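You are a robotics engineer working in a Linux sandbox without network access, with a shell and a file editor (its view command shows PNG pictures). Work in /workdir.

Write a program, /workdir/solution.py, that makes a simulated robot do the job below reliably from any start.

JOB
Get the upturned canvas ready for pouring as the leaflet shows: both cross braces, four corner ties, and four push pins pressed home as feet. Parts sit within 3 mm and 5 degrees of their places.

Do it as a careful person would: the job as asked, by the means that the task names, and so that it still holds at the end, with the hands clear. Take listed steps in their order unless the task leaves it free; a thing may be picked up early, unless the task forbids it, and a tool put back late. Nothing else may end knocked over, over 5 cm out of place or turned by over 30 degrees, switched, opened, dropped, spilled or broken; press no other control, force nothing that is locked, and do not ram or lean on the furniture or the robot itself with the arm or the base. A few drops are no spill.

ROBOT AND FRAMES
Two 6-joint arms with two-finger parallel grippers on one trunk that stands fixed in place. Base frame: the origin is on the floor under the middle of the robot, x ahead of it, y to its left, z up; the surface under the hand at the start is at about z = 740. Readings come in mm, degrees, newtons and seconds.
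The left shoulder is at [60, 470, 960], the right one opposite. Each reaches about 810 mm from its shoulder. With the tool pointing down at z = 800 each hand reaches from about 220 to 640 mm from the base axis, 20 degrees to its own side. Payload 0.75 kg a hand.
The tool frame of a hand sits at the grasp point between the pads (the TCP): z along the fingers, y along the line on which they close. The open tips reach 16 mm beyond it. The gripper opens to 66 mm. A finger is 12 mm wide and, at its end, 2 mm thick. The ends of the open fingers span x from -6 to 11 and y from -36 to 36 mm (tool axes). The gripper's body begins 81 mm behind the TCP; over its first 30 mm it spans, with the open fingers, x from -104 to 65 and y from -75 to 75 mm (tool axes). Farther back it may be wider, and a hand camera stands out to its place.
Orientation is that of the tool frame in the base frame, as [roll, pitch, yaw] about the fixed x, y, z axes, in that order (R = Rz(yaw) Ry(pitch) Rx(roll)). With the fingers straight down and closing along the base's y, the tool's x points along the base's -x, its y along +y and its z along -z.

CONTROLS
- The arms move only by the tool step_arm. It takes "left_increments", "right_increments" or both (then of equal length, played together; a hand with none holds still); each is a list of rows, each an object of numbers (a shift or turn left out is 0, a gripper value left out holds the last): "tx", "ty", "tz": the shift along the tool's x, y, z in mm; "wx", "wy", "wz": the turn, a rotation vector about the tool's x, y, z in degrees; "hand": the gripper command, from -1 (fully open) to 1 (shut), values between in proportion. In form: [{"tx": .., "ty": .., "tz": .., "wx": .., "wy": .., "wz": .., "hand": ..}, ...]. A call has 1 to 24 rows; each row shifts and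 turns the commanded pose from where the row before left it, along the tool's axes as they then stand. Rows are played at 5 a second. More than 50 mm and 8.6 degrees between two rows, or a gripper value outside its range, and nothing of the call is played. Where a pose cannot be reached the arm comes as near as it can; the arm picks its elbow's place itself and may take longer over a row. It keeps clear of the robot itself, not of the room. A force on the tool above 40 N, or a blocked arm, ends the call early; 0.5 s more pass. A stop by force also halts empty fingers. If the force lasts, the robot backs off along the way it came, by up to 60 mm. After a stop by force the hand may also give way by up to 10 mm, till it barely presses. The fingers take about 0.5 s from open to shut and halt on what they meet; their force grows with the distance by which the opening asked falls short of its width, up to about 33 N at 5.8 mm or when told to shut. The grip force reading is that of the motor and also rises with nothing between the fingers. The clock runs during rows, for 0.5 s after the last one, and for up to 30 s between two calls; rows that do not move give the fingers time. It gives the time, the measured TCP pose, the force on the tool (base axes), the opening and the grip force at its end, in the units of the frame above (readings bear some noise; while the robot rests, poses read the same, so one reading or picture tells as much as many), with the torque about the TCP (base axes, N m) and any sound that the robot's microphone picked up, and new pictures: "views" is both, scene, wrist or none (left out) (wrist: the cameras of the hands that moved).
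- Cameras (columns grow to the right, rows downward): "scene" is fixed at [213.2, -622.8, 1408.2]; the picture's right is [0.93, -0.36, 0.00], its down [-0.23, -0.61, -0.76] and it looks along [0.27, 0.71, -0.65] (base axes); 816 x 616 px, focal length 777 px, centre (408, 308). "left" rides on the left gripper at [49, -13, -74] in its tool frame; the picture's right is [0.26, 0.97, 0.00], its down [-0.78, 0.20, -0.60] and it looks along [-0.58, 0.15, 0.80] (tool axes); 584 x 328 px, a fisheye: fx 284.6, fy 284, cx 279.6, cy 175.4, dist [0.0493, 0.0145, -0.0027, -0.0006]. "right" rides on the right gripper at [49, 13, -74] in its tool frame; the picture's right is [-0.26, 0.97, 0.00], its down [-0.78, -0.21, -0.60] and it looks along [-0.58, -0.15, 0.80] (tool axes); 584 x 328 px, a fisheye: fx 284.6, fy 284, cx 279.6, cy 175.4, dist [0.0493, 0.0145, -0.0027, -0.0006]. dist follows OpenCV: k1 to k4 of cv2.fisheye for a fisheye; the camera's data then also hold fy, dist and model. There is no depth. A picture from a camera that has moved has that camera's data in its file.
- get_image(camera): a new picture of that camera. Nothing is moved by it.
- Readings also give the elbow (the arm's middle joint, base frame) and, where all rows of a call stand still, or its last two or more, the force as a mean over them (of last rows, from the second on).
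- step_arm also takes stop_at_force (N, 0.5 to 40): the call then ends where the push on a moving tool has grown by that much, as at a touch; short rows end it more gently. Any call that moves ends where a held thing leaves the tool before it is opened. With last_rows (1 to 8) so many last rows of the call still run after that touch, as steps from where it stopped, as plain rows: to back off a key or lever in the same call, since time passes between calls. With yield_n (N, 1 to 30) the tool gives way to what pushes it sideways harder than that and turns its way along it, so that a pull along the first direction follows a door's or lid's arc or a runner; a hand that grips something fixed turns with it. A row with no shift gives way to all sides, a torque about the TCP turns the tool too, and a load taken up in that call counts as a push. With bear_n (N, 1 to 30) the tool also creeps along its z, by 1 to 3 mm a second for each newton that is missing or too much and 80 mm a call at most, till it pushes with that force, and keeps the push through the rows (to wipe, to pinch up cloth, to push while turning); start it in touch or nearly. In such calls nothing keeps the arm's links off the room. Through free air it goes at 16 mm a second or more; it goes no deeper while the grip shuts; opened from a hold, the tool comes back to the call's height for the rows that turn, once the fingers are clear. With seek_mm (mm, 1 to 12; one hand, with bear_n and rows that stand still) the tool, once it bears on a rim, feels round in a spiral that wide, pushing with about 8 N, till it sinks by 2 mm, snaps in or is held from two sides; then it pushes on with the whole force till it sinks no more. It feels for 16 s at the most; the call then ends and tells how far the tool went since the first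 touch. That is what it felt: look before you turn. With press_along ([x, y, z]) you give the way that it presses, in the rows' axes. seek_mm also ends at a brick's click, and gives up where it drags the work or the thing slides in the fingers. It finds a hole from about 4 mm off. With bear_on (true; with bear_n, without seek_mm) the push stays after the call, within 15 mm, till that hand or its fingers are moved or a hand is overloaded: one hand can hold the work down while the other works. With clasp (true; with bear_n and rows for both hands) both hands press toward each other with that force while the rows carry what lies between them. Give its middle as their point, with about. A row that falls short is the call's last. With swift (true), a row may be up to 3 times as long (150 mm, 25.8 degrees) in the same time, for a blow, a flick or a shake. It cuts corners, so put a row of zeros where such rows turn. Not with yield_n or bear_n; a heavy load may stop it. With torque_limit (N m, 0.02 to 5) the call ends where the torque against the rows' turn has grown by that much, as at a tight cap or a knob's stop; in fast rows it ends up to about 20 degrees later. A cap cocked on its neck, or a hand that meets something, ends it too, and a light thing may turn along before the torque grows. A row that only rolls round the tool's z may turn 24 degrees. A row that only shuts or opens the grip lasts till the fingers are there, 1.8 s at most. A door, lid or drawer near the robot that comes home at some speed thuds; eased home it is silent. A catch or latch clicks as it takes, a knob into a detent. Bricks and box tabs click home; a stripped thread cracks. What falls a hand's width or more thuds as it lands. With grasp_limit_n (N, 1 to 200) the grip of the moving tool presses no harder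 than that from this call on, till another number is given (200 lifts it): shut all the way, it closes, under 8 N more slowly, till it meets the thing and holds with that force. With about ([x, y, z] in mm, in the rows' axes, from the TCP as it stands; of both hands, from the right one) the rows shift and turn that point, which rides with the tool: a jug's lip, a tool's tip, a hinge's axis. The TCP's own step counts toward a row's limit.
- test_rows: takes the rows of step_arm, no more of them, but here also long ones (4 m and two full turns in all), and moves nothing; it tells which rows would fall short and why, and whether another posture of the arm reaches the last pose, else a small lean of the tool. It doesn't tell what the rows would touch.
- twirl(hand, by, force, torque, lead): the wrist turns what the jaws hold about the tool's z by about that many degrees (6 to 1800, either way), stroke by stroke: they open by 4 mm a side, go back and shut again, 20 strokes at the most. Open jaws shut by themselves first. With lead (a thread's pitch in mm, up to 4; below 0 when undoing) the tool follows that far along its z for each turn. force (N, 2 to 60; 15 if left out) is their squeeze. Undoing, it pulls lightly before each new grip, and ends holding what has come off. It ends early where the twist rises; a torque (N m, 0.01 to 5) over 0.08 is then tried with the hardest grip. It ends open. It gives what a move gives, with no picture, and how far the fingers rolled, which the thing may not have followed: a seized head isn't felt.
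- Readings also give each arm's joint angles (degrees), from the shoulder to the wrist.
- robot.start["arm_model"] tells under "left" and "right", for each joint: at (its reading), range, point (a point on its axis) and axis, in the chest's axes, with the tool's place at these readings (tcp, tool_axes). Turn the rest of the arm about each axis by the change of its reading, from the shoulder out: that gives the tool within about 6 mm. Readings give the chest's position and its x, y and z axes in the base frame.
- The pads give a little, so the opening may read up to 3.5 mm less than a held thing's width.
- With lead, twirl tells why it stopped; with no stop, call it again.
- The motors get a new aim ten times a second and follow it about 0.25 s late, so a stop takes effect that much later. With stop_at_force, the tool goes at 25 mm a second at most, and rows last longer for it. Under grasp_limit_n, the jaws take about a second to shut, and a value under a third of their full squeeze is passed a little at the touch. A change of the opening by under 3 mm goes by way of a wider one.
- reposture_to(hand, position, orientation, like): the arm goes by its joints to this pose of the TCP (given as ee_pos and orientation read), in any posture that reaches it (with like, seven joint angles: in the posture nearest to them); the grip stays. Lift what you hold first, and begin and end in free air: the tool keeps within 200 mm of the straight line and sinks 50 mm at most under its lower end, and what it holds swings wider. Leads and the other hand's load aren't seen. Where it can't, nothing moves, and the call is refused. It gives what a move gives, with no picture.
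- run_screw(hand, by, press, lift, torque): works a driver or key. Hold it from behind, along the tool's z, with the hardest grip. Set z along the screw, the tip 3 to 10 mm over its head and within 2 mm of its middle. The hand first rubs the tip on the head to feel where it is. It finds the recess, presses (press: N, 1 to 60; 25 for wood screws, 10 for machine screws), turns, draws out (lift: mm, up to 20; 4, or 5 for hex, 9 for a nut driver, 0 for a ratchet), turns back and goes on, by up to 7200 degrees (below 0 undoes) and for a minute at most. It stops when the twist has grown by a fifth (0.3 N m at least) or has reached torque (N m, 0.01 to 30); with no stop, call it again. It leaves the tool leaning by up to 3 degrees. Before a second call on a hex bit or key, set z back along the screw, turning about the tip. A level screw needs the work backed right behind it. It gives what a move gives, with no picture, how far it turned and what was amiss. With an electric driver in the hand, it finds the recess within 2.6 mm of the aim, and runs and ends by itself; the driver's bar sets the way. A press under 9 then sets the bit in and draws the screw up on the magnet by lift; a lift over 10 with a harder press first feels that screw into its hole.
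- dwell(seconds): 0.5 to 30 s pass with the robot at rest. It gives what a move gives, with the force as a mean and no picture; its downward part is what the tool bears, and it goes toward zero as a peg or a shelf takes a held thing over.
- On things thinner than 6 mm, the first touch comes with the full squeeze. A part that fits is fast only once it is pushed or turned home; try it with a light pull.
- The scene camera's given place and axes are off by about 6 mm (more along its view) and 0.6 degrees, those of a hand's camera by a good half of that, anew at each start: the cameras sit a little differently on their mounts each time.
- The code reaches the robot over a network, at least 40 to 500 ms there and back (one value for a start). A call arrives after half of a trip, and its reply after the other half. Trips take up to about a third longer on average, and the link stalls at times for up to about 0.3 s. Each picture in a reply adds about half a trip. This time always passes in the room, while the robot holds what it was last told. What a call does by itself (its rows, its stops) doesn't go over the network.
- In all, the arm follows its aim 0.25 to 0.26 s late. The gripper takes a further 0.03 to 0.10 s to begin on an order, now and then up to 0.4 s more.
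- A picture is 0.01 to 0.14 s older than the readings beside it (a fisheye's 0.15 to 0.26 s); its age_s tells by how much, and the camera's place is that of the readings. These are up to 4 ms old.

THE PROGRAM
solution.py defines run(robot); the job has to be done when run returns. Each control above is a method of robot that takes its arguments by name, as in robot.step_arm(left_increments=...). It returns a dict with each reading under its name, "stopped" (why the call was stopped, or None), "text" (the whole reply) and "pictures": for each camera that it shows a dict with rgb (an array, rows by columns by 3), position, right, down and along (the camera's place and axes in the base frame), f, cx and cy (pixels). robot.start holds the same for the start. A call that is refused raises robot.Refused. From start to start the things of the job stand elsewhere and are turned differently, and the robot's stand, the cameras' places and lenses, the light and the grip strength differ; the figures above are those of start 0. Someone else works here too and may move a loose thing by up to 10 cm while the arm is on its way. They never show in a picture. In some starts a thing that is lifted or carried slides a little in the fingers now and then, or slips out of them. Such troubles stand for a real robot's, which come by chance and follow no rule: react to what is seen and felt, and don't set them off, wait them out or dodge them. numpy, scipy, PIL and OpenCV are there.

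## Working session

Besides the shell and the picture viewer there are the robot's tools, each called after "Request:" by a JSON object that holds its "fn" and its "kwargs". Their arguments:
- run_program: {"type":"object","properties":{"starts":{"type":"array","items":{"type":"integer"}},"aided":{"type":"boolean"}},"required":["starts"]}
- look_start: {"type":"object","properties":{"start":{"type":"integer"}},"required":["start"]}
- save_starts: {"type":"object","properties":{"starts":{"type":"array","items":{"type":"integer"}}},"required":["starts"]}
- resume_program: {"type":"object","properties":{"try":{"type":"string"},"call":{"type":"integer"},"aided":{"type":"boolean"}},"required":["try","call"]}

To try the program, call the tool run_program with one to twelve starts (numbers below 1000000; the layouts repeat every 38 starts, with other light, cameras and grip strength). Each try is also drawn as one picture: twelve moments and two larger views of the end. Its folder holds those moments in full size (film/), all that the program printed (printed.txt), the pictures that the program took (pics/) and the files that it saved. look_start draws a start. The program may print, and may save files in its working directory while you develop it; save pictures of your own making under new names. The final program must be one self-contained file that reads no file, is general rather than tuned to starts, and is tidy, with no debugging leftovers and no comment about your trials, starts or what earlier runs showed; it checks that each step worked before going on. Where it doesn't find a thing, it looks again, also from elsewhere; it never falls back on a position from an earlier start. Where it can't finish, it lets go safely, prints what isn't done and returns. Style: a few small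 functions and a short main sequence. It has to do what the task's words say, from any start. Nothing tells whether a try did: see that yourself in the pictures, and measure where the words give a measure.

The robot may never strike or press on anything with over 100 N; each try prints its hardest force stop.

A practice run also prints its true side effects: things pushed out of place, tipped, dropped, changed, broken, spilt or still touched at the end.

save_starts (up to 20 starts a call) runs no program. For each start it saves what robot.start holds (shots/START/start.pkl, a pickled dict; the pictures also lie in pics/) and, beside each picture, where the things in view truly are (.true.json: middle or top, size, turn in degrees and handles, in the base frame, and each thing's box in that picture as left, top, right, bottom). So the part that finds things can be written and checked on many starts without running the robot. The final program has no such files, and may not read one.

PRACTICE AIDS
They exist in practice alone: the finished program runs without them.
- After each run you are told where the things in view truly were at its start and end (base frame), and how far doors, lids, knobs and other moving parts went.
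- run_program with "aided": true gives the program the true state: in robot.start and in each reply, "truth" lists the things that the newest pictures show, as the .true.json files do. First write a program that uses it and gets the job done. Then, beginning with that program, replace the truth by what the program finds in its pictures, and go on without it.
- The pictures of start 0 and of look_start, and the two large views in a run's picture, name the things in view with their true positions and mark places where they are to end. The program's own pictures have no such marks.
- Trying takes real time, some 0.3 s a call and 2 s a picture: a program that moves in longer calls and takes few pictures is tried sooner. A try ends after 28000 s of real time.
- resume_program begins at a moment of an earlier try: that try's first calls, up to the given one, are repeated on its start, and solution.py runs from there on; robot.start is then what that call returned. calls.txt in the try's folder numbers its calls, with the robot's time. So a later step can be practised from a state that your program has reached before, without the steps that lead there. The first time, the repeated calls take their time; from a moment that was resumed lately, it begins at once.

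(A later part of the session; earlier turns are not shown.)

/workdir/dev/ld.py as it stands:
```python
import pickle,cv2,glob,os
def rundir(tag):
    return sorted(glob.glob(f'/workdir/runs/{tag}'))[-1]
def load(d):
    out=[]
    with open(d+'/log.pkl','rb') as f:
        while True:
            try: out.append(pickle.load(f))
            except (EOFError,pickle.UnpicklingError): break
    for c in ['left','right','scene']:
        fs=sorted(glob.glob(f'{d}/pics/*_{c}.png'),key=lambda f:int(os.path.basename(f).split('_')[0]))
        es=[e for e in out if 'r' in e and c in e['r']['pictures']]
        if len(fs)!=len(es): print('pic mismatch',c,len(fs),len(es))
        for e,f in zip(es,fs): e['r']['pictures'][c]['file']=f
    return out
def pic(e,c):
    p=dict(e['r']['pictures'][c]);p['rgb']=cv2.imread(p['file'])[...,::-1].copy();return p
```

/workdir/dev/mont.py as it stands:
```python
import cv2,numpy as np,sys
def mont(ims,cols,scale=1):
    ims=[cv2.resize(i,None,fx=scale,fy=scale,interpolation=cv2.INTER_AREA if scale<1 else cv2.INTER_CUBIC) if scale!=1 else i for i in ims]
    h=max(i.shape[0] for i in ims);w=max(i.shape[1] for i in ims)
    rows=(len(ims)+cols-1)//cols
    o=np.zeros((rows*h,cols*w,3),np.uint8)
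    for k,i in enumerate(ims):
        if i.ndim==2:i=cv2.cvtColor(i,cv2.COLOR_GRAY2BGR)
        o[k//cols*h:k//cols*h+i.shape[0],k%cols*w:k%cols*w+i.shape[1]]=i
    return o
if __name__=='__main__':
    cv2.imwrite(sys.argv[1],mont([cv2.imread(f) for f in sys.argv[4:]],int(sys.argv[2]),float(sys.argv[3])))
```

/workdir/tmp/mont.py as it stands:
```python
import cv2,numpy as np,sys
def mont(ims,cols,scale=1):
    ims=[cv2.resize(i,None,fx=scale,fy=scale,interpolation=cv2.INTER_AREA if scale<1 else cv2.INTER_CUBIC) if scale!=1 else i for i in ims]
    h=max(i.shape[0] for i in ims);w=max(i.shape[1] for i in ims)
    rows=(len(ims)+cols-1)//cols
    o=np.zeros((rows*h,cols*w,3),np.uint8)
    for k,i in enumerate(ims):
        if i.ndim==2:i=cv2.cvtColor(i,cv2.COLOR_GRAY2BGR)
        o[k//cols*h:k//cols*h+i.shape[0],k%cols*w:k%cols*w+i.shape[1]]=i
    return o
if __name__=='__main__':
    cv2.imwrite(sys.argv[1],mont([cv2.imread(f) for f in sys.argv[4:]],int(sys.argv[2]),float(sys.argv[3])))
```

```bash
cd /workdir && cat src/e_bench.py src/f_cal.py src/g_survey.py
```

```text
# ---------------------------------------------------------------- what stands where, and moving clear of it

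GRID, GRID_CENTRE, GRID_HALF = 2., shift(460, 60, 0), (320, 520)  # maps of the bench: step, middle and extent
BOARD_HALF, HOLDER, HOLDER_HALF = (135, 265, 3), shift(0, 244, 8.5), (100, 18, 5.5)
LEAFLET_HALF, LEAFLET_SLOPE = (152, 210, 1), 61.
BODY_FRONT, BODY_TOP = 178., 832.  # the robot keeps its hands out of this corner
CLEAR_SIGHT = unit(np.array([0, -.3, 1]))  # where a hand's camera looks past the fingers, in its own axes


def box_corners(pose, half):
    return apply(pose, np.array(list(itertools.product((-1, 1), repeat=3))) * half)


def box_skin(pose, half, step):
    """Points all over the faces of a box."""
    spans = [np.linspace(-h, h, 2 + int(2 * h / step)) for h in half]
    faces = [np.meshgrid(*[span[[0, -1]] if i == k else span for i, span in enumerate(spans)]) for k in range(3)]
    return apply(pose, np.vstack([np.reshape(face, (3, -1)).T for face in faces]))


@functools.lru_cache
def hand_points(opening):
    """Points on the fingers, the two camera housings, the body and the wrist, in the tool frame."""
    points = []
    for finger in finger_corners(opening):
        for low, high, n in zip(finger, finger[1:], (16, 2, 2, 3)):
            sections = np.linspace(low, high, n)
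            points.append(np.linspace(sections[:, [0, 1, 0, 2]], sections[:, [2, 3, 1, 3]], 5).reshape(-1, 3))
    blocks = [((54, 0, -86), (11, 26, 11)), ((-79, 0, -119), (27, 24, 21)), ((0, 0, -91), (33, 75, 13)),
              ((0, 0, -170), (35, 35, 65))]
    return np.vstack(points + [box_skin(shift(*middle), half, 15) for middle, half in blocks])


def cells(points):
    """Rows and columns of points in the maps."""
    at = np.clip(points[..., :2] - GRID_CENTRE[:2, 3] + GRID_HALF, 0, np.multiply(2, GRID_HALF)) / GRID + .5
    return at[..., 1].astype(int), at[..., 0].astype(int)


def cell_place(col, row):
    return np.array([col, row]) * GRID - GRID_HALF + GRID_CENTRE[:2, 3]


@dataclass(eq=False)
class Part:
    kind: str
    pose: np.ndarray
    studied: bool = False
    failures: int = 0

    def box(self, grow=0):
        return self.pose, np.add(HALF_SIZE[self.kind], grow)


class Bench:
    """The arms, and all that is known of the things on the table."""

    def __init__(self, robot):
        self.arms = [Arm(robot, name) for name in SIDES]
        self.canvas = self.board = self.leaflet = None
        self.cloth = np.full(np.add(cells(np.full(2, 1e4)), 1), TABLE, 'f4')
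        self.loose, self.fitted, self.surveys = [], [], 0
        self.redraw()

    def fitted_parts(self):
        return [Part(slot.kind, self.canvas @ slot.pose) for slot in self.fitted]

    def boxes(self, but):
        boxes = [part.box() for part in self.loose + self.fitted_parts() if part is not but]
        if self.canvas is not None:
            for side in (self.canvas @ frame(rot('z', turn)) for turn in range(0, 360, 90)):
                boxes.append((side @ shift(HOLE, 0, -1), (CANVAS_HALF - HOLE, CANVAS_HALF, 1)))
                boxes += [(side @ shift(HOLE, y, 4), (3, 3, 4)) for y in (-PEG, PEG)]
        if self.board is not None:
            boxes += [(self.board, BOARD_HALF), (self.board @ HOLDER, HOLDER_HALF)]
        return boxes + ([] if self.leaflet is None else [(self.leaflet, LEAFLET_HALF)])

    def redraw(self, but=None):
        """Map the heights of everything but one part, as they are and widened by several margins."""
        heights = self.cloth.copy()
        for box in self.boxes(but):
            points = box_skin(*box, 1.4)
            np.maximum.at(heights, cells(points), points[:, 2].astype('f4'))
        self.heights = {margin: cv2.dilate(heights, disc(margin / GRID)) for margin in (0, 2, 6, 14)}

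    def headroom(self, points, margin):
        return (points[:, 2] - self.heights[margin][cells(points)]).min()


def strain(arm, pose):
    """How awkward a pose is for an arm: 0 is easy, infinite is out of reach or too near the robot's own body."""
    q = arm.joints(pose)
    spare = np.array([q[2] - 38, q[4] - 16, 120 - q[4], 2 * (68 - q[1]), 135 - abs(q[3]), 3 * (170 - abs(q[5])), 22])
    if spare.min() >= 0 and pose[0, 3] < BODY_FRONT + 220:
        hand = apply(forward(arm.side, q), hand_points(WIDE))
        spare[-1] = 3 * np.maximum(hand[:, 0] - BODY_FRONT, hand[:, 2] - BODY_TOP).min()
    return np.inf if spare.min() < 0 else (np.maximum(1 - spare / 22, 0) ** 2).sum() * 6


def travel(bench, arm, goal, load=np.zeros((0, 3)), **options):
    """Go up, across and down to a pose, as low as is clear. The other arm first gets out of the way."""
    for other in bench.arms:
        if other is not arm:
            park(bench, other)
    arm.parked = False
    cross(bench, arm, goal, load, **options)


def cross(bench, arm, goal, load=np.zeros((0, 3)), **options):
    body = np.vstack([hand_points(round(arm.opening)), hand_points(round(WIDE * (1 - arm.grip) / 2)), load])
    for level in np.arange(TABLE + 20, TABLE + 200, 8):
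        ends = [arm.joints(shift(z=max(0, level - apply(pose, body)[:, 2].min())) @ pose) for pose in (arm.pose, goal)]
        way = np.linspace(*ends, 2 + int(np.abs((ends[1] - ends[0]) * [1, 1, 1, .4, .4, .2]).max()))
        if all(bench.headroom(apply(arm.true(forward(arm.side, q)), body), 14) > 10 for q in way):
            break
    dbg('cross', arm.name, level, ends[1])
    arm.follow([*ends, arm.joints(goal)], 30 if len(load) else 42, **options)


def park(bench, arm):
    if not arm.parked:
        cross(bench, arm, frame(rot('z', -25 * arm.side) @ DOWN, (270, 390 * arm.side, 960)))
        arm.parked = True


def aimed(bench, arm, target, lean, sideways, roll, distance, floor=0.):
    """A pose that shows a target in the clear part of the picture, drawn back as far as reach and room ask."""
    out = target - shoulder(arm.side)
    axes = rot('z', np.degrees(np.arctan2(out[1], out[0]))) @ rot('y', -lean) @ rot('x', sideways) @ DOWN @ rot('z', roll)
    pose = frame(axes, target - axes @ apply(arm.mount, distance * CLEAR_SIGHT))
    pose[2, 3] = max(pose[2, 3], floor)
    for _ in range(80):
        if bench.headroom(apply(pose, hand_points(WIDE)), 14) < 12:
            pose[2, 3] += 4
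        elif arm.joints(pose)[2] < 45:
            pose[:2, 3] -= 5 * unit(out[:2])
    return pose


# ---------------------------------------------------------------- calibrating the arms on the canvas

# Tool attitudes for calibration: lean away from the shoulder, lean sideways, roll, camera's distance.
CALIBRATION_VIEWS = [(0, 0, 0, 270), (20, 20, -50, 200), (25, 0, -110, 240), (40, -10, -155, 190), (15, -25, -40, 180),
                     (10, 25, 30, 190), (25, -15, 80, 170), (40, 10, 150, 210), (15, 0, 0, 150)]


def solve_errors(arms, shots, canvas):
    """Fit the arms' errors and the canvas's place to the shots. Gives that place and the worst misfit."""
    def unpack(x):
        return flat(x[0], x[1], FRAME_TOP, x[2]), dict(zip(arms, x[3:].reshape(len(arms), -1) * ERROR_SPREAD))

    def misfits(x):
        place, errors = unpack(x)
        return np.concatenate([weight @ untwist(inv(seen) @ inv(arm.camera(reading, errors[arm])) @ place)
                               for arm, reading, seen, weight, _ in shots] + [x[3:]])

    first = np.concatenate([canvas[:2, 3], [yaw_of(canvas)]] + [arm.errors / ERROR_SPREAD for arm in arms])
    result = least_squares(misfits, first, max_nfev=4, x_scale=100.)
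    canvas, errors = unpack(result.x)
    for arm in arms:
        arm.errors = errors[arm]
    return canvas, np.abs(result.fun).max()


def search_canvas(view, near):
    """The canvas in a picture, close to a pose or else anywhere round it; None if it isn't there."""
    for span, yaws in ((48, (-5, 0, 5)), (160, range(-42, 43, 6))):
        fits = [fit_canvas(view, spot_canvas(view, near @ shift(z=dz), span, yaws), [20] * 3 + [6] * 3,
                           (20, 12, 12, 8, 6, 4, 3, 2, 2)) for dz in (0, -15, 15)]
        fit = max(fits, key=lambda f: f.matched)
        dbg('calshot', fit.matched, fit.share, untwist(fit.pose))
        if fit.matched > 180 and fit.share > .55:
            return fit
    return None


def calibrate(bench):
    """Look at the canvas from many sides. Gives the views if they agree with one another, else None."""
    canvas, shots, worst = shift(z=FRAME_TOP) @ GRID_CENTRE @ shift(-25, -60), [], np.inf
    for arm in bench.arms:
        arm.errors = 0 * arm.errors
    for arm, attitude in itertools.product(bench.arms, CALIBRATION_VIEWS):
        pose = aimed(bench, arm, canvas[:3, 3], *attitude, floor=FRAME_TOP + 90)
        if strain(arm, pose) == np.inf:
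            dbg('skip', attitude, arm.joints(pose))
            continue
        travel(bench, arm, pose, rest=1)
        view = arm.look(margin=12)
        fit = search_canvas(view, canvas)
        if fit:
            noise = np.linalg.inv(fit.information) * 4 + np.diag(np.square([.4] * 3 + [.12] * 3))
            shots.append((arm, arm.reading, inv(view.camera) @ fit.pose, np.linalg.cholesky(np.linalg.inv(noise)).T, view))
            canvas, worst = solve_errors(bench.arms, shots, canvas)
    dbg('cal', untwist(canvas), worst, len(shots))
    if worst > 6 or min(sum(shot[0] is arm for shot in shots) for arm in bench.arms) < 5:
        return None
    for arm, reading, _, _, view in shots:
        view.camera = arm.camera(reading, arm.errors)
    bench.canvas = canvas
    return [shot[-1] for shot in shots]


# ---------------------------------------------------------------- finding the things on the table

# Arm, spot in the board's frame, lean and roll of the tool.
SURVEY_VIEWS = [(1, (150, -40), 20, 30), (1, (80, -210), 10, 70), (1, (-70, -210), 0, 30), (1, (-140, -60), 0, -60),
                (0, (-140, 60), 0, 60), (0, (-110, 240), 0, -20), (0, (20, 220), 10, -70), (0, (150, 290), 15, 60),
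                (0, (150, 110), 20, -30), (0, (0, 60), 10, 0)]
FIGURE, FIGURE_HALF = shift(69, -127), (52, 52)  # the leaflet's brown view from above, from the middle of its foot


def board_green(view):
    return (view.red < -.03) & (view.red > -.13) & (abs(view.yellow) < .05)


def bar_brown(view):
    return (view.red > .1) & (view.red < .24) & (view.yellow > .04) & (view.yellow < view.red + .01)


def cloth_dye(view):
    return (view.light > 120) & ((view.yellow > np.maximum(.15, 1.9 * view.red)) | (view.yellow < -.1) | (view.red < -.18))


def fuse(views, layer, points):
    """The mean of a layer over the views, at points in rows and columns. Near and steep views count most."""
    total, weights = 0, 1e-7
    for view in views:
        toward = view.camera[:3, 3] - points
        seen = sample(np.dstack([layer(view) * view.clear, view.clear]), view.project(points))
        weight = (toward[..., 2] / norm(toward)) ** 6 / norm(toward)
        total, weights = total + seen[..., 0] * weight, weights + seen[..., 1] * weight
    return (total / weights).astype('f4')


def bench_map(views, layer, height):
    return fuse(views, layer, apply(shift(z=height) @ GRID_CENTRE, lattice(GRID_HALF, GRID)))


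def match_rectangle(image, half, yaws):
    """Score, cell and yaw of the best place for a filled rectangle with an empty border; 1 is a perfect match."""
    found = []
    for yaw in yaws:
        beyond = (abs(lattice([int(norm(half[:2]) / GRID + 4) * GRID] * 2, GRID) @ rot('z', yaw))[..., :2] - half[:2]).max(2)
        inside, border = (beyond < 0) & (beyond > -14), (beyond > 2) & (beyond < 9)
        kernel = inside / inside.sum() - .8 * border / border.sum()
        _, score, _, cell = cv2.minMaxLoc(cv2.filter2D(image, -1, kernel, borderType=cv2.BORDER_CONSTANT))
        found.append((score, cell, yaw))
    return max(found)


def erase(image, box):
    rows, cols = cells(box_corners(*box))
    cv2.fillConvexPoly(image, cv2.convexHull(np.c_[cols, rows].astype('i4')), 0)


def find_fixtures(bench, views):
    """Place the board and the leaflet. Gives whether both are known now."""
    green = bench_map(views, board_green, BOARD) - .5
    erase(green, (bench.canvas, (CANVAS_HALF, CANVAS_HALF, 1)))
    score, cell, yaw = match_rectangle(green + .5, BOARD_HALF, np.arange(-10, 10.1, .5))
    dbg('board', score, cell_place(*cell), yaw)
    if score > .45:
        bench.board = flat(*cell_place(*cell), BOARD - BOARD_HALF[2], yaw)
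    if bench.board is None:
        return False
    strip, found = lattice((66, 260), GRID), []
    for ahead in range(130, 290, 3):
        foot = bench.board @ frame(rot('y', -LEAFLET_SLOPE), (ahead, 0, -BOARD_HALF[2]))
        brown = fuse(views[::2], lambda view: (view.red > .04) & (view.yellow > .04), apply(foot @ FIGURE, strip))
        score, (col, row), _ = match_rectangle(brown, FIGURE_HALF, [0])
        found.append((score - .02 * abs(strip[row, col, 0]), foot @ shift(LEAFLET_HALF[0], strip[row, col, 1])))
    score, pose = max(found, key=lambda item: item[0])
    dbg('leaflet', score, apply(pose, (-LEAFLET_HALF[0], 0, 0)))
    if score > .4:
        bench.leaflet = pose
    return bench.leaflet is not None


def map_cloth(views):
    heights = np.arange(TABLE + 6, TABLE + 70, 10)
    filled = [cv2.morphologyEx(bench_map(views, cloth_dye, z), cv2.MORPH_OPEN, disc(3)) > .7 for z in heights]
    return np.max([np.where(there, z + 5, TABLE) for there, z in zip(filled, heights)], 0).astype('f4')


def best_views(views, point, count):
    def merit(view):
        toward = view.camera[:3, 3] - point
        return view.sees(point + lattice((15, 15), 15).reshape(-1, 3)).mean() ** 2 * toward[2] / norm(toward) ** 2

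    return sorted(views, key=merit, reverse=True)[:count]


def lap_faces_up(views, pose):
    """Whether the top of a brace is cut across on both sides of its middle."""
    points = apply(pose @ shift(z=HALF_SIZE['upper brace'][2]), lattice((45, 6), 1))
    steps = []
    for view in best_views(views, pose[:3, 3], 4):
        light = np.log(sample(view.light, view.project(points)).mean(0) + 1)
        step = abs(light[3:] - light[:-3])
        steps.append(step[29:59].max() - np.percentile(np.r_[step[:26], step[62:]], 70))
    dbg('lap', np.array(steps))
    return np.median(steps) > .1


def find_bars(bench, views):
    brown, bars = bench_map(views, bar_brown, BOARD + 7), []
    for box in [(bench.board @ HOLDER, np.add(HOLDER_HALF, 2))] + [part.box(4) for part in bench.fitted_parts()]:
        erase(brown, box)
    for kind in ('upper brace', 'tie'):
        while True:
            score, cell, yaw = match_rectangle(brown, HALF_SIZE[kind], range(0, 180, 3))
            dbg('bar', kind, score, cell_place(*cell), yaw)
            if score < (.5 if kind == 'tie' else .68):
                break
            bar = Part(kind, flat(*cell_place(*cell), BOARD + HALF_SIZE[kind][2], yaw))
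            if kind != 'tie' and lap_faces_up(views, bar.pose):
                bar.kind = 'lower brace'
            erase(brown, bar.box(2))
            bars.append(bar)
    return bars


def solve_pin(views, centre, others):
    """The best pin pose round a point, whichever way it lies."""
    grazing = outline_rays(views, centre, 26, others)
    guesses = [pin_pose(centre, 0, 0)] + [pin_pose(centre, azimuth, 90) for azimuth in range(0, 180, 30)]
    best = max((fit_pin(grazing, guess, [8] * 3 + [30] * 3) for guess in guesses), key=lambda fit: fit.matched)
    ways = [fit_pin(grazing, best.pose @ frame(rot('x', turn)), [8] * 3 + [30] * 3, (1, .7, .5, .5)) for turn in (0, 180)]
    needles = [sum(needle_sign(view, fit.pose) for view in views) for fit in ways]
    dbg('pin', ways[0].pose[:3, 3], ways[0].pose[:3, 2], np.array([f.matched for f in ways]), ways[0].share, np.array(needles))
    return ways[np.argmax(needles)], abs(needles[0] - needles[1])


def find_pins(bench, views):
    heights, masked = (749, 756, 765, 774), [past_leaflet(bench, view) for view in views]
    red = np.array([cv2.GaussianBlur(bench_map(masked, red_mask, z), (0, 0), 2) for z in heights])
    pins, known = [], [part for part in bench.fitted_parts() if part.kind == 'pin']
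    for _ in range(8):
        for layer, pin in itertools.product(red, known + pins):
            erase(layer, pin.box(4))
        level, row, col = np.unravel_index(red.argmax(), red.shape)
        dbg('red', red.max(), cell_place(col, row), heights[level])
        if red.max() < .35 or len(known + pins) == 4:
            break
        centre = np.r_[cell_place(col, row), heights[level]]
        fit, _ = solve_pin([past_canvas(bench, view, centre) for view in best_views(views, centre, 4)], centre, [pin.pose for pin in known + pins])
        red[:, max(row - 3, 0):row + 4, max(col - 3, 0):col + 4] = 0
        if fit.matched > 40:
            pins.append(Part('pin', fit.pose))
    return pins


def past_leaflet(bench, view):
    """A view without the leaflet, whose pictures look like parts."""
    tiles = lattice((105, 175), 70).reshape(-1, 3)
    return view.without([box_corners(bench.leaflet @ shift(*tile), (40, 35, 1)) for tile in tiles], 0)


def past_canvas(bench, view, point):
    """A view without the canvas, if that may hide something at this point beside it."""
    if abs(apply(inv(bench.canvas), point)[:2]).max() < CANVAS_HALF + 3 or point[2] > FRAME_TOP - 5:
        return view
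    tiles = lattice((88, 88), 44).reshape(-1, 3)
    return view.without([box_corners(bench.canvas @ shift(*tile), (22, 22, 0)) for tile in tiles], 1)


def survey(bench, views=()):
    """Look over the whole bench, each time from other angles, and note what lies where."""
    views, variant = list(views), bench.surveys % 3
    bench.surveys += 1
    for index, spot, lean, roll in SURVEY_VIEWS:
        arm = bench.arms[index]
        pose = aimed(bench, arm, apply(bench.board, (*spot, 8)), lean, (0, 12, -12)[variant], roll + (0, 35, -35)[variant], 220)
        if strain(arm, pose) < np.inf:
            travel(bench, arm, pose, rest=1)
            views.append(arm.look())
    find_fixtures(bench, views)
    masked = [past_leaflet(bench, view) for view in views]
    bench.cloth = map_cloth(masked[-len(SURVEY_VIEWS):])
    bench.loose = find_bars(bench, masked) + find_pins(bench, views)
    bench.redraw()
```

```bash
cd /workdir && cat src/h_plan.py src/i_act.py src/j_main.py
```

```text
# ---------------------------------------------------------------- choosing arm and grip

TIP = shift(-PAD_X, 0, -TIP_Z)  # the tool, from the middle of the fingers' ends
PIN_RADIUS = 8.5


@dataclass(eq=False)
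class Grip:
    """The tool in the frame of a part."""
    tool: np.ndarray
    cost: float
    can_fit: bool = True


@dataclass
class Hold:
    """The tool and the part, as a grip puts them at some place, and how far the fingers may open there."""
    cost: float
    tool: np.ndarray
    part: np.ndarray
    opening: float


@dataclass
class Move:
    cost: float
    arm: Arm
    part: Part
    take: Hold
    put: Hold
    final: bool


def bar_grips(kind):
    """Grips across a bar: where along it, and how the hand leans. The first places show the camera both ends."""
    places = {4: 0, 20: 1, -14: 1.5} if kind == 'tie' else {46: 0, 57: 1, 27: 1, -27: 3, -46: 4}
    return [Grip(frame(rot('y', lean) @ DOWN, (-along, 0, 2 - HALF_SIZE[kind][2] + 4.5 * abs(rot('y', lean)[0, 2]))) @ TIP,
                 cost + ((lean - 8) / 25) ** 2)
            for along, cost in places.items() for lean in range(-32, 49, 8)]


def pin_grip(lean):
    """A grip with the hand leaning from the pin's axis by this much; above 0 the camera is on the head's side."""
    size = abs(lean)
    past_axis = min(size / 9, 6.3 - 4.5 * abs(rot('y', lean)[0, 0]))
    along = np.interp(size, (0, 30, 40, 50, 90, 130, 140), (-12, -10, -9, -6.5, 0, 6.5, 9))
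    cost = np.interp(size, (0, 40, 50, 65, 90, 105, 140), (0, 0, 1.5, 1.5, 0, .5, 3)) + 3 * (-55 < lean < 0)
    return Grip(frame(rot('y', lean) @ DOWN, (-np.sign(lean) * past_axis, 0, along)) @ TIP, cost, size < 55)


GRIPS = {kind: bar_grips(kind) for kind in OUTLINES}
GRIPS['pin'] = [pin_grip(way * lean) for lean in (4, 20, 35, 40, 45, 50, 65, 78, 90, 105, 120, 135) for way in (1, -1)]


def crowding(bench, kind, tool):
    """What the things round a pose cost, how far the hand must stay above it, and how far it may open."""
    choices = []
    for slack, cost in ((15, 0), (8, 1), (4, 3)):
        opening = 2 * HALF_SIZE[kind][1] + slack
        hand = hand_points(opening)
        fingers, body = apply(tool, hand[hand[:, 2] > -30]), apply(tool, hand[hand[:, 2] <= -30])
        lift = max(0, 1.3 - bench.headroom(fingers, 0), 3 - bench.headroom(body, 2))
        tight = [bench.headroom(fingers, 2) / 3, bench.headroom(fingers, 6) / 3, bench.headroom(body, 6) / 8 - 1,
                 bench.headroom(body, 14) / 12 - 1]
        cost += lift * 1.5 - np.clip(tight, -1, 0) @ [4, 1, 3, 1]
        choices.append((cost if lift < 5 else np.inf, lift, opening))
        if cost < 1:
            break
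    return min(choices)


def holds(bench, kind, pose, options, rolls=range(0, 360, 15)):
    """For each arm and grip among the options, the best way to hold a part in this pose, where there is one."""
    best = {}
    for turned in [pose @ frame(rot('z', roll)) for roll in (rolls if kind == 'pin' else (0, 180))]:
        for arm, grip in options:
            tool = turned @ grip.tool
            if tool[2, 2] > -.55 or abs(tool[2, 1]) > .55:
                continue
            cost = strain(arm, tool) + grip.cost / 2 + 12 * tool[2, 1] ** 2
            if cost < (best[arm, grip].cost if (arm, grip) in best else np.inf):
                extra, lift, opening = crowding(bench, kind, tool)
                if cost + extra < (best[arm, grip].cost if (arm, grip) in best else np.inf):
                    best[arm, grip] = Hold(cost + extra, shift(z=lift) @ tool, turned, opening)
    return best


def resting_places(bench, kind):
    """Free places where a part may be laid down for another grip, each with a cost."""
    spots = apply(bench.board, lattice((105, 245), 35).reshape(-1, 3))
    if kind == 'pin':
        yield from ((1, bench.canvas @ pin_pose((-86, 0, PIN_RADIUS), azimuth, 90)) for azimuth in range(150, 211, 10))
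        places = [(0, pin_pose((x, y, BOARD + PIN_RADIUS), azimuth, 90)) for x, y, _ in spots for azimuth in range(90, 271, 20)]
    else:
        half = HALF_SIZE[kind][2]
        places = [(0, flat(x, y, BOARD + half, yaw)) for x, y, _ in spots for yaw in range(0, 180, 20)]
        places += [(2, bench.board @ flat(-BOARD_HALF[0] - 23, y, half - BOARD_HALF[2], 90)) for y in range(-150, 151, 25)]
    for cost, pose in places:
        skin = box_skin(pose, np.add(HALF_SIZE[kind], 5), 8)
        ground = pose[2, 3] - min(HALF_SIZE[kind])
        if bench.heights[0][cells(skin)].min() > ground - 2 and bench.heights[6][cells(skin)].max() < ground + 2:
            yield cost, pose


def moves_between(part, takes, puts, extra, final):
    return [Move(takes[arm, grip].cost + put.cost + extra + 4 * part.failures, arm, part, takes[arm, grip], put, final)
            for (arm, grip), put in puts.items() if (arm, grip) in takes]


def cheapest(options, count):
    return [key for arm in {arm for arm, _ in options}
            for key in sorted((key for key in options if key[0] is arm), key=lambda key: options[key].cost)[:count]]


def plan(bench, slot):
    """The next move toward filling a slot: straight into it, or else to a place that allows a better grip."""
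    kind, options = slot.kind, list(itertools.product(bench.arms, GRIPS[slot.kind]))
    takes, moves = {}, []
    for part in [part for part in bench.loose if part.kind == kind]:
        bench.redraw(but=part)
        takes[part] = holds(bench, kind, unrolled(part.pose) if kind == 'pin' else part.pose, options)
        fits = holds(bench, kind, bench.canvas @ slot.pose, [(arm, grip) for arm, grip in options if grip.can_fit])
        moves += moves_between(part, takes[part], fits, 0, True)
    if any(takes.values()) and min([move.cost for move in moves], default=np.inf) > 7:
        bench.redraw()
        useful = {key for ways in takes.values() for key in cheapest(ways, 8)}
        for cost, pose in resting_places(bench, kind):
            onward = holds(bench, kind, pose, cheapest(fits, 8), (0, 180))
            if onward:
                cost += 6 + min(hold.cost + fits[key].cost for key, hold in onward.items())
                puts = holds(bench, kind, pose, useful, (-20, 0, 20, 160, 180, 200))
                moves += [move for part in takes for move in moves_between(part, takes[part], puts, cost, False)]
    if not moves:
        raise Trouble(f'no {kind} can be reached')
    return min(moves, key=lambda move: move.cost)


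# ---------------------------------------------------------------- looking closely

def upright_spread(pose, level, height, yaw, tilt):
    """A spread given in the base's axes, along and about the axes of a pose."""
    up = abs(pose[2, :3]) ** 2
    return np.r_[level + (height - level) * up, tilt + (yaw - tilt) * up]


def other_pins(bench, part):
    return [pin.pose for pin in bench.loose + bench.fitted_parts() if pin.kind == 'pin' and pin is not part]


def fit_part(bench, view, part, spread):
    """A part's pose in a picture. If the expected pose leads to a poor fit, others round it are tried."""
    if part.kind == 'pin':
        grazing = outline_rays([view], part.pose[:3, 3], 24, other_pins(bench, part))
        return fit_pin(grazing, part.pose, spread)
    fits = [fit_bar(view, part.kind, part.pose, spread, reaches) for reaches in ((5, 3, 2, 2), (14, 10, 7, 5, 3, 2, 2))]
    if max(fit.share for fit in fits) < .8:
        fits += [fit_bar(view, part.kind, part.pose @ twist(way * jump), np.multiply(spread, 2), (20, 14, 10, 7, 5, 3, 2, 2))
                 for jump in np.diag([8, 6, 6, 0, 8, 8]) for way in (-1, 1)]
    return max(fits, key=lambda fit: fit.matched * fit.share)


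def convincing(fit):
    return fit.matched > 25 and fit.share > .5


def viewpoints(bench, point, count, distance, lean):
    """An arm and its poses that show a point from well apart, looking down at about this lean."""
    choices = []
    for arm in bench.arms:
        poses = [aimed(bench, arm, point, *attitude, distance)
                 for attitude in itertools.product((0, 20, 40), (-20, 20), range(-150, 151, 50))]
        sights = np.array([(pose @ arm.mount)[:3, 3] - point for pose in poses])
        costs = np.array([strain(arm, pose) + abs(angle(sight, UP) - lean) / 12 + (norm(sight) - distance) / 20
                          + angle(-sight, (pose @ arm.mount)[:3, :3] @ CLEAR_SIGHT) / 6 for pose, sight in zip(poses, sights)])
        chosen, total = [], 2. * arm.parked
        for _ in range(count):
            best = np.argmin(costs)
            chosen, total = chosen + [poses[best]], total + costs[best]
            costs = costs + 6 * np.exp(-norm(unit(sights) - unit(sights[best])) / .5)
        choices.append((total, arm, chosen))
    total, arm, poses = min(choices, key=lambda choice: choice[0])
    dbg('viewpoints', arm.name, total)
    if total == np.inf:
        raise Trouble('a part lies out of reach')
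    return arm, poses


def study_pin(bench, part):
    """Look at a pin from several sides, till it is clear how it lies and where its needle is."""
    centre, views = part.pose[:3, 3], []
    arm, poses = viewpoints(bench, centre, 5, 125, 25)
    for pose in poses:
        arm.grip = -1.
        travel(bench, arm, pose, rest=1)
        views.append(past_canvas(bench, arm.look(), centre))
        if len(views) > 1:
            fit, certainty = solve_pin(views, centre, other_pins(bench, part))
            note(study=fit.pose, views=len(views), certainty=certainty)  # DBG
            if fit.matched < 30:
                raise Trouble('a pin is no longer where it was seen')
            if certainty > .15 and fit.share > .55:
                break
    part.pose, part.studied = unrolled(fit.pose), True


def sight(bench, arm, part):
    """Refine the pose of a loose part from where the hand is. Gives how far it was off."""
    view = past_canvas(bench, arm.look(), part.pose[:3, 3])
    spread = upright_spread(part.pose, 4, .6, 12, 2) if part.kind == 'pin' else upright_spread(part.pose, 4, 1.5, 5, 4)
    fit = fit_part(bench, view, part, spread)
    dbg('sight', part.kind, fit.matched, fit.share, untwist(inv(part.pose) @ fit.pose))
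    note(fit=fit.pose, kind=part.kind)  # DBG
    if not convincing(fit):
        raise Trouble(f'the {part.kind} is no longer where it was seen')
    moved = norm(box_corners(*part.box()) - box_corners(fit.pose, HALF_SIZE[part.kind])).max()
    part.pose = fit.pose
    return moved


def sight_held(bench, arm, part, held):
    """The pose of the held part in the tool, seen anew."""
    view = arm.look()
    part.pose = arm.pose @ held
    free = held[1, :3] ** 2
    fit = fit_part(bench, view, part, np.r_[1.5 - .8 * free, 1 + 2 * free])
    dbg('held', arm.opening, fit.matched, fit.share, untwist(inv(part.pose) @ fit.pose))
    note(fit=fit.pose, kind=part.kind)  # DBG
    if arm.opening < 7 or not convincing(fit):
        raise Trouble(f'the {part.kind} has slipped')
    part.pose = fit.pose
    return inv(arm.pose) @ fit.pose, view


def sight_canvas(bench, view, parts=()):
    hidden = [box_corners(part.pose @ shift(x), np.array(HALF_SIZE[part.kind]) / [4, 1, 1])
              for part in [*bench.fitted_parts(), *parts] for x in np.linspace(-.75, .75, 4) * HALF_SIZE[part.kind][0]]
    level = flat(*bench.canvas[:2, 3], FRAME_TOP, yaw_of(bench.canvas))
    fit = fit_canvas(view.without(hidden, 1), level, (3, 3, 1, .15, .15, 2))
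    dbg('canvas', fit.matched, fit.share, untwist(inv(bench.canvas) @ fit.pose))
    note(fit=fit.pose, kind='canvas')  # DBG
    if not convincing(fit):
        raise Trouble('the canvas is no longer where it was seen')
    bench.canvas = fit.pose


# ---------------------------------------------------------------- handling parts

ENTRY = {'lower brace': 10., 'upper brace': 10., 'tie': 8., 'pin': 9.}  # how far above its place a part first touches


def pick(bench, move):
    """Take a part and lift it. Gives its pose in the tool, or None if it lies so that the move must be planned anew."""
    arm, part = move.arm, move.part
    part.pose, grip = move.take.part, inv(move.take.part) @ move.take.tool
    arm.grip = -.5
    travel(bench, arm, shift(z=35) @ move.take.tool, rest=1)
    if sight(bench, arm, part) > 6:
        return None
    arm.grip = 1 - 2 * move.take.opening / WIDE
    above = shift(z=max(box_corners(*part.box())[:, 2].max() - (part.pose @ grip @ inv(TIP))[2, 3] + 2, 12))
    arm.move(above @ part.pose @ grip, 8)
    arm.settle(above @ part.pose @ grip, level=1.8, height=3, turn=1.5, tries=8)
    if sight(bench, arm, part) > 4:
        return None
    arm.glide(part.pose @ grip, level=1.2, pace=5, tries=9)
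    held = inv(arm.pose) @ part.pose
    dbg('at', untwist(grip @ held), arm.force)
    arm.fingers(0)
    if not 8 < arm.opening < 22:
        raise Trouble(f'the fingers missed the {part.kind}')
    arm.move(shift(z=35) @ arm.pose, 8, rest=1)
    return sight_held(bench, arm, part, squared(held, part.kind))[0]


def squared(held, kind):
    """A part's pose in the tool once the pads have centred it and turned it parallel to them."""
    y = np.array([0, np.sign(held[1, 1]), 0])
    z = unit(held[:3, 2] * [1, 0, 1])
    return frame(np.c_[np.cross(y, z), y, z], held[:3, 3] * [1, 0, 1])


def carry(bench, move, held, goal):
    travel(bench, move.arm, goal @ inv(held), box_skin(held, np.add(HALF_SIZE[move.part.kind], 4), 10), rest=1)


def let_go(arm, opening):
    arm.play([arm.q], touching=True)
    arm.fingers(opening)
    arm.move(shift(z=30) @ arm.pose, 6, rest=1)


def lay_down(bench, move, held):
    arm, goal = move.arm, move.put.part
    carry(bench, move, held, shift(z=20) @ goal)
    held, _ = sight_held(bench, arm, move.part, held)
    arm.settle(shift(z=14) @ goal @ inv(held), level=2.5, height=6, turn=1.5, tries=6)
    arm.glide(goal @ inv(held), held[:3, 3], level=2.5, pace=5, tries=9)
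    move.part.pose = frame(goal[:3, :3], [*(arm.pose @ held)[:2, 3], goal[2, 3]])
    let_go(arm, min(move.put.opening, 28))


def line_up(bench, move, held):
    """Bring the held part to just above its slot, as the camera sees both. Gives its pose in the tool and its goal."""
    arm, part = move.arm, move.part
    place, point = inv(bench.canvas) @ move.put.part, NEEDLE_TIP * (part.kind == 'pin')
    carry(bench, move, held, bench.canvas @ shift(z=ENTRY[part.kind] + 22) @ place)
    for k in range(6):
        held, view = sight_held(bench, arm, part, held)
        sight_canvas(bench, view, [part])
        above = bench.canvas @ shift(z=ENTRY[part.kind] + 2) @ place @ inv(held)
        miss = arm.miss(above, apply(held, point))
        dbg('lined', miss, untwist(above @ inv(arm.pose))[3:5])
        if k and norm(miss[:2]) < 1 and abs(miss[2]) < 2:
            return held, bench.canvas @ place
        if not k or norm(miss[:2]) > 2.5 or miss[2] > 2:
            arm.settle(shift(z=9) @ above, apply(held, point), level=1.5, height=3.5, turn=.7, yaw=.6)
        arm.glide(above, apply(held, point), pace=3)
    raise Trouble(f'the {part.kind} could not be lined up')


def seat_bar(arm, held, goal, entry):
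    """Lower a bar, rubbing it round where it is held up, and press it down."""
    point, radii = held[:3, 3], [2, 3, 3.5, 4]
    for height, gain in ((entry - 3, .5), (-.5, 0)):
        while not arm.glide(shift(z=height) @ goal @ inv(held), point, level=9, gain=gain, tries=8) and radii:
            dbg('held up', untwist(inv(goal) @ arm.pose @ held), arm.force)
            arm.shake(point, radii.pop(0))
        dbg('down', untwist(inv(goal) @ arm.pose @ held), arm.force)
    arm.press(FINGERTIP, 9)
    dbg('press', untwist(inv(goal) @ arm.pose @ held), arm.force)


def press_pin(arm, held, goal):
    """Set a pin's needle down and press it in, ever harder, till it snaps home."""
    point, arm.snapped = apply(held, NEEDLE_TIP), False
    arm.glide(shift(z=ENTRY['pin'] - 1.5) @ goal @ inv(held), point, level=9, pace=1.2, gain=.5, tries=6)
    for _ in range(9):
        dbg('press', arm.miss(goal @ inv(held), point), untwist(goal @ inv(held) @ inv(arm.pose))[3:5], arm.force)
        if arm.snapped or arm.force[2] > 30:
            break
        arm.press(point, 3.5, [0, 0, -1.2, 0])
    arm.look()  # DBG


def misfit(bench, arm, part, goal):
    """Look at a part that should sit at its goal. Gives how far it is off, sideways and upward."""
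    place, part.pose = inv(bench.canvas) @ goal, goal
    arm.fingers(50)
    view = arm.look()
    sight_canvas(bench, view, [part])
    part.pose = bench.canvas @ place
    fit = fit_part(bench, view, part, (3, 3, 3, 4, 4, 3))
    note(fit=fit.pose, kind=part.kind)  # DBG
    dbg('CHECK', part.kind, fit.matched, fit.share, untwist(inv(part.pose) @ fit.pose), near_truth(bench, part))
    off = box_corners(inv(part.pose) @ fit.pose, HALF_SIZE[part.kind]) - box_corners(np.eye(4), HALF_SIZE[part.kind])
    part.pose = fit.pose
    return norm(off[:, :2]).max(), off[:, 2].max()


def install(bench, move, held, slot):
    held, goal = line_up(bench, move, held)
    ckpt(f'lined{len(bench.fitted)}', bench, held=held, goal=goal, arm=move.arm.name)  # DBG
    if slot.kind == 'pin':
        press_pin(move.arm, held, goal)
    else:
        seat_bar(move.arm, held, goal, ENTRY[slot.kind])
    let_go(move.arm, move.put.opening)
    aside, high = misfit(bench, move.arm, move.part, goal)
    if slot.kind == 'pin' or aside < 2 and high < 2:
        bench.loose.remove(move.part)
        bench.fitted.append(slot)


# ---------------------------------------------------------------- the job

CORNERS = [frame(rot('z', turn)) for turn in (0, 270, 90, 180)]  # the far ones first
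SLOTS = ([Part('lower brace', flat(0, 0, -5, 90)), Part('upper brace', flat(0, 0, -5, 0))]
         + [Part('tie', corner @ flat((HOLE + PEG) / 2, (HOLE + PEG) / 2, 4.5, -45)) for corner in CORNERS]
         + [Part('pin', corner @ shift(HOLE, HOLE, 14.5)) for corner in CORNERS])


def advance(bench, slot):
    """Make one move toward filling a slot."""
    move = plan(bench, slot)
    bench.redraw()
    dbg('PLAN', slot.kind, move.arm.name, move.final, move.cost, move.part.pose[:3, 3], move.put.part[:3, 3], angle(move.take.tool[:3, 2], -UP), angle(move.put.tool[:3, 2], -UP))
    if slot.kind == 'pin' and not move.part.studied:
        return study_pin(bench, move.part)
    held = pick(bench, move)
    if held is not None:
        bench.redraw(but=move.part)
        install(bench, move, held, slot) if move.final else lay_down(bench, move, held)


def recover(bench):
    bench.redraw()
    for arm in bench.arms:
        if not arm.parked:
            let_go(arm, 30)
            arm.grip = -1.
    survey(bench)


def work(bench):
    troubles = 0
    while len(bench.fitted) < len(SLOTS) and troubles < 3:
        ckpt(f'{len(bench.fitted)}_{LOG.n}', bench)  # DBG
        try:
            advance(bench, SLOTS[len(bench.fitted)])
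        except Trouble as trouble:
            dbg('TROUBLE', trouble)
            troubles += 1
            recover(bench)


def run(robot):
    robot = Log(robot)  # DBG
    bench = Bench(robot)
    views = calibrate(bench)
    find_fixtures(bench, views)
    bench.redraw()
    survey(bench, views)
    work(bench)
    for arm in bench.arms:
        park(bench, arm)
```

```bash
cd /workdir; cat dev/log.py dev/lib.py dev/ed.py; ls dev runs | tr '\n' ' '
```

```text
import pickle, builtins
np.set_printoptions(precision=2,suppress=True,linewidth=200)
class Log:
    def __init__(s,robot):
        global LOG
        LOG=s;s.txt=open('dbg.txt','w')
        s.r=robot;s.start=robot.start;s.Refused=robot.Refused;s.f=open('log.pkl','wb');s.n=0;s.t=0;s.truth=[];s.put('start',{},robot.start)
    def put(s,name,kw,r):
        if r.get('truth'):s.truth=r['truth']
        s.t=r.get('time_s',s.t);r=dict(r);r['pictures']={c:{k:v for k,v in p.items() if k!='rgb'} for c,p in (r.get('pictures') or {}).items()}
        pickle.dump(dict(n=s.n,name=name,kw=kw,r=r),s.f);s.f.flush()
        x=[l for l in r['text'].split('\n') if l and not l.startswith(('left','right','chest','time','taken','stops so'))]
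        if x:dbg('!!',x)
    def note(s,**kw):
        pickle.dump(dict(n=s.n,name='note',**kw),s.f);s.f.flush()
    def __getattr__(s,name):
        def f(**kw):
            r=getattr(s.r,name)(**kw);s.n+=1;s.put(name,kw,r);return r
        return f
LOG=None
def dbg(*a):
    if LOG: builtins.print(f'{LOG.n} {LOG.t:.0f}s',*[round(float(x),2) if isinstance(x,(float,np.floating)) else x for x in a],file=LOG.txt,flush=True)
def note(**kw):
    if LOG: LOG.note(**kw)
def checkpoint(name,arms,**kw):
    pickle.dump(dict(n=LOG.n,arms=[{k:v for k,v in a.__dict__.items() if k!='robot'} for a in arms],**kw),open(f'ck_{name}.pkl','wb'))
def restore(run,name,robot):
    import glob
    d=pickle.load(open(sorted(glob.glob(f'/workdir/runs/{run}/ck_{name}.pkl'))[-1],'rb'));arms=[]
    for x in d['arms']:
        a=Arm.__new__(Arm);a.__dict__.update(x);a.robot=robot;arms.append(a)
    if LOG:LOG.n=d['n']
    return arms,d
def truth(name=''):
    return [(t['centre'],t.get('yaw'),t.get('tilt')) for t in LOG.truth if name in t['name']]
def ckpt(name,bench,**kw):
    d=dict(bench.__dict__);d.pop('arms');d.pop('heights')
    d['loose']=[dict(p.__dict__) for p in bench.loose];d['fitted']=[SLOTS.index(s) for s in bench.fitted]
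    checkpoint(name,bench.arms,bench=d,**kw)
def rest(run,name,robot):
    arms,d=restore(run,name,robot);b=Bench.__new__(Bench);b.__dict__.update(d['bench']);b.arms=arms
    b.loose=[Part(**p) for p in b.loose];b.fitted=[SLOTS[i] for i in b.fitted];b.redraw();return b
def true_frame(canvas,T):
    c=[t for t in T if 'canvas' in t['name']]
    if not c:return None
    c=c[0];y=yaw_of(canvas);return flat(*c['centre'][:2],764,(c['yaw']-y+45)%90-45+y)
def near_truth(bench,part):
    C=true_frame(bench.canvas,LOG.truth);T=[t for t in LOG.truth if part.kind.split()[-1] in t['name']]
    if C is None or not T:return ''
    p=apply(C@inv(bench.canvas)@part.pose,(0,0,-3.5*(part.kind=='pin')));t=min(T,key=lambda t:norm(p-t['centre']))
    return f"TRUE {(t['centre']-p).round(1)} t{t['tilt']}"
import glob
exec(''.join(open(f).read() for f in sorted(glob.glob('/workdir/src/[a-z]_*.py')))+open('/workdir/dev/log.py').read())
from ld import *
from mont import mont
def looks(d):
    L=load(d);o=[]
    for i,b in enumerate(L):
        if 'look' in b:
            a=next(e for e in L[i::-1] if 'r' in e and b['look'] in e['r']['pictures'])
            b=dict(b);b['e']=a;o.append(b)
    return o
def mkview(b,margin=4):
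    p=pic(b['e'],b['look']);v=hide_fingers(View(p,b['camera'],b['gains']),b['pose'],b['opening'],margin);v.bgr=p['rgb'][...,::-1].copy();v.tool=b['pose'];v.n=b['n'];return v
def crop(v,P,r,k,im=None):
    u=v.project(np.array(P,float));im=v.bgr if im is None else im
    return cv2.resize(cv2.getRectSubPix(im,(2*r,2*r),(float(u[0]),float(u[1]))),None,fx=k,fy=k,interpolation=cv2.INTER_CUBIC)
def drawpin(v,pose,im,col=(0,255,0),k=1,o=(0,0)):
    ax=unit(np.cross(pose[:3,2],pose[:3,3]-v.camera[:3,3]))
    for s in (-1,1):
        P=pose[:3,3]+PIN_PROFILE[:,:1]*pose[:3,2]+s*PIN_PROFILE[:,1:]*ax
        cv2.polylines(im,[(((v.project(P)-o+.5)*k-.5)*16).astype('i4')],False,col,1,cv2.LINE_AA,4)
    cv2.circle(im,tuple((((v.project(apply(pose,NEEDLE_TIP))-o+.5)*k-.5)).astype(int).tolist()),2,col,-1)
def pincrop(v,poses,P,mm=36,size=200):
    r=int(mm*285/norm(v.camera[:3,3]-P));k=size/(2*r);im=crop(v,P,r,k);o=v.project(np.array(P,float))-r+.5
    for p in poses:drawpin(v,p,im,k=k,o=o)
    return im
def sub(f,a,b):
    import glob
    f=glob.glob('/workdir/src/'+f+'_*')[0] if len(f)==1 else f
    s=open(f).read();assert s.count(a)==1,(f,a,s.count(a));open(f,'w').write(s.replace(a,b))
def redef(f,name,new):
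    import glob,re
    f=glob.glob('/workdir/src/'+f+'_*')[0];s=open(f).read()
    m=list(re.finditer(r'^( *)def '+name+r'\(',s,re.M));assert len(m)==1,(name,len(m));m=m[0]
    L=s[m.start():].split('\n');n=1
    while n<len(L) and (not L[n].strip() or L[n].startswith(m.group(1)+' ')):n+=1
    while not L[n-1].strip():n-=1
    if not new.strip():
        while n<len(L)-1 and not L[n].strip():n+=1
    open(f,'w').write(s[:m.start()]+(new.strip('\n')+'\n' if new.strip() else '')+'\n'.join(L[n:]))
dev: c1.py c2.py cal.pkl e1.py e10.py e11.py e12.py e13.py e2.py e3.py e4.py e5.py e6.py e7.py e8.py e9.py ed.py i1.py jq.py kin.py lay.py ld.py lib.py log.py mont.py ov.py p1.py plot.py sh.py show2.py st.py sv.py t1.py t2.py t3.py t4.py t5.py t6.py t7.py t8.py t9.py tq.py tq2.py v0.py x.py  runs: 003_start5 004_start18 004_start5 005_start5 006_start5 007_start16 008_start16 008_start5 009_start16 010_start16 011_start16 012_start16 013_start16 014_start16 015_start16 016_start16 017_start1 017_start10 017_start22 017_start23 017_start33 017_start34 018_start2 018_start34 019_start2 020_start2 021_start0 021_start1 021_start2 021_start34 
```

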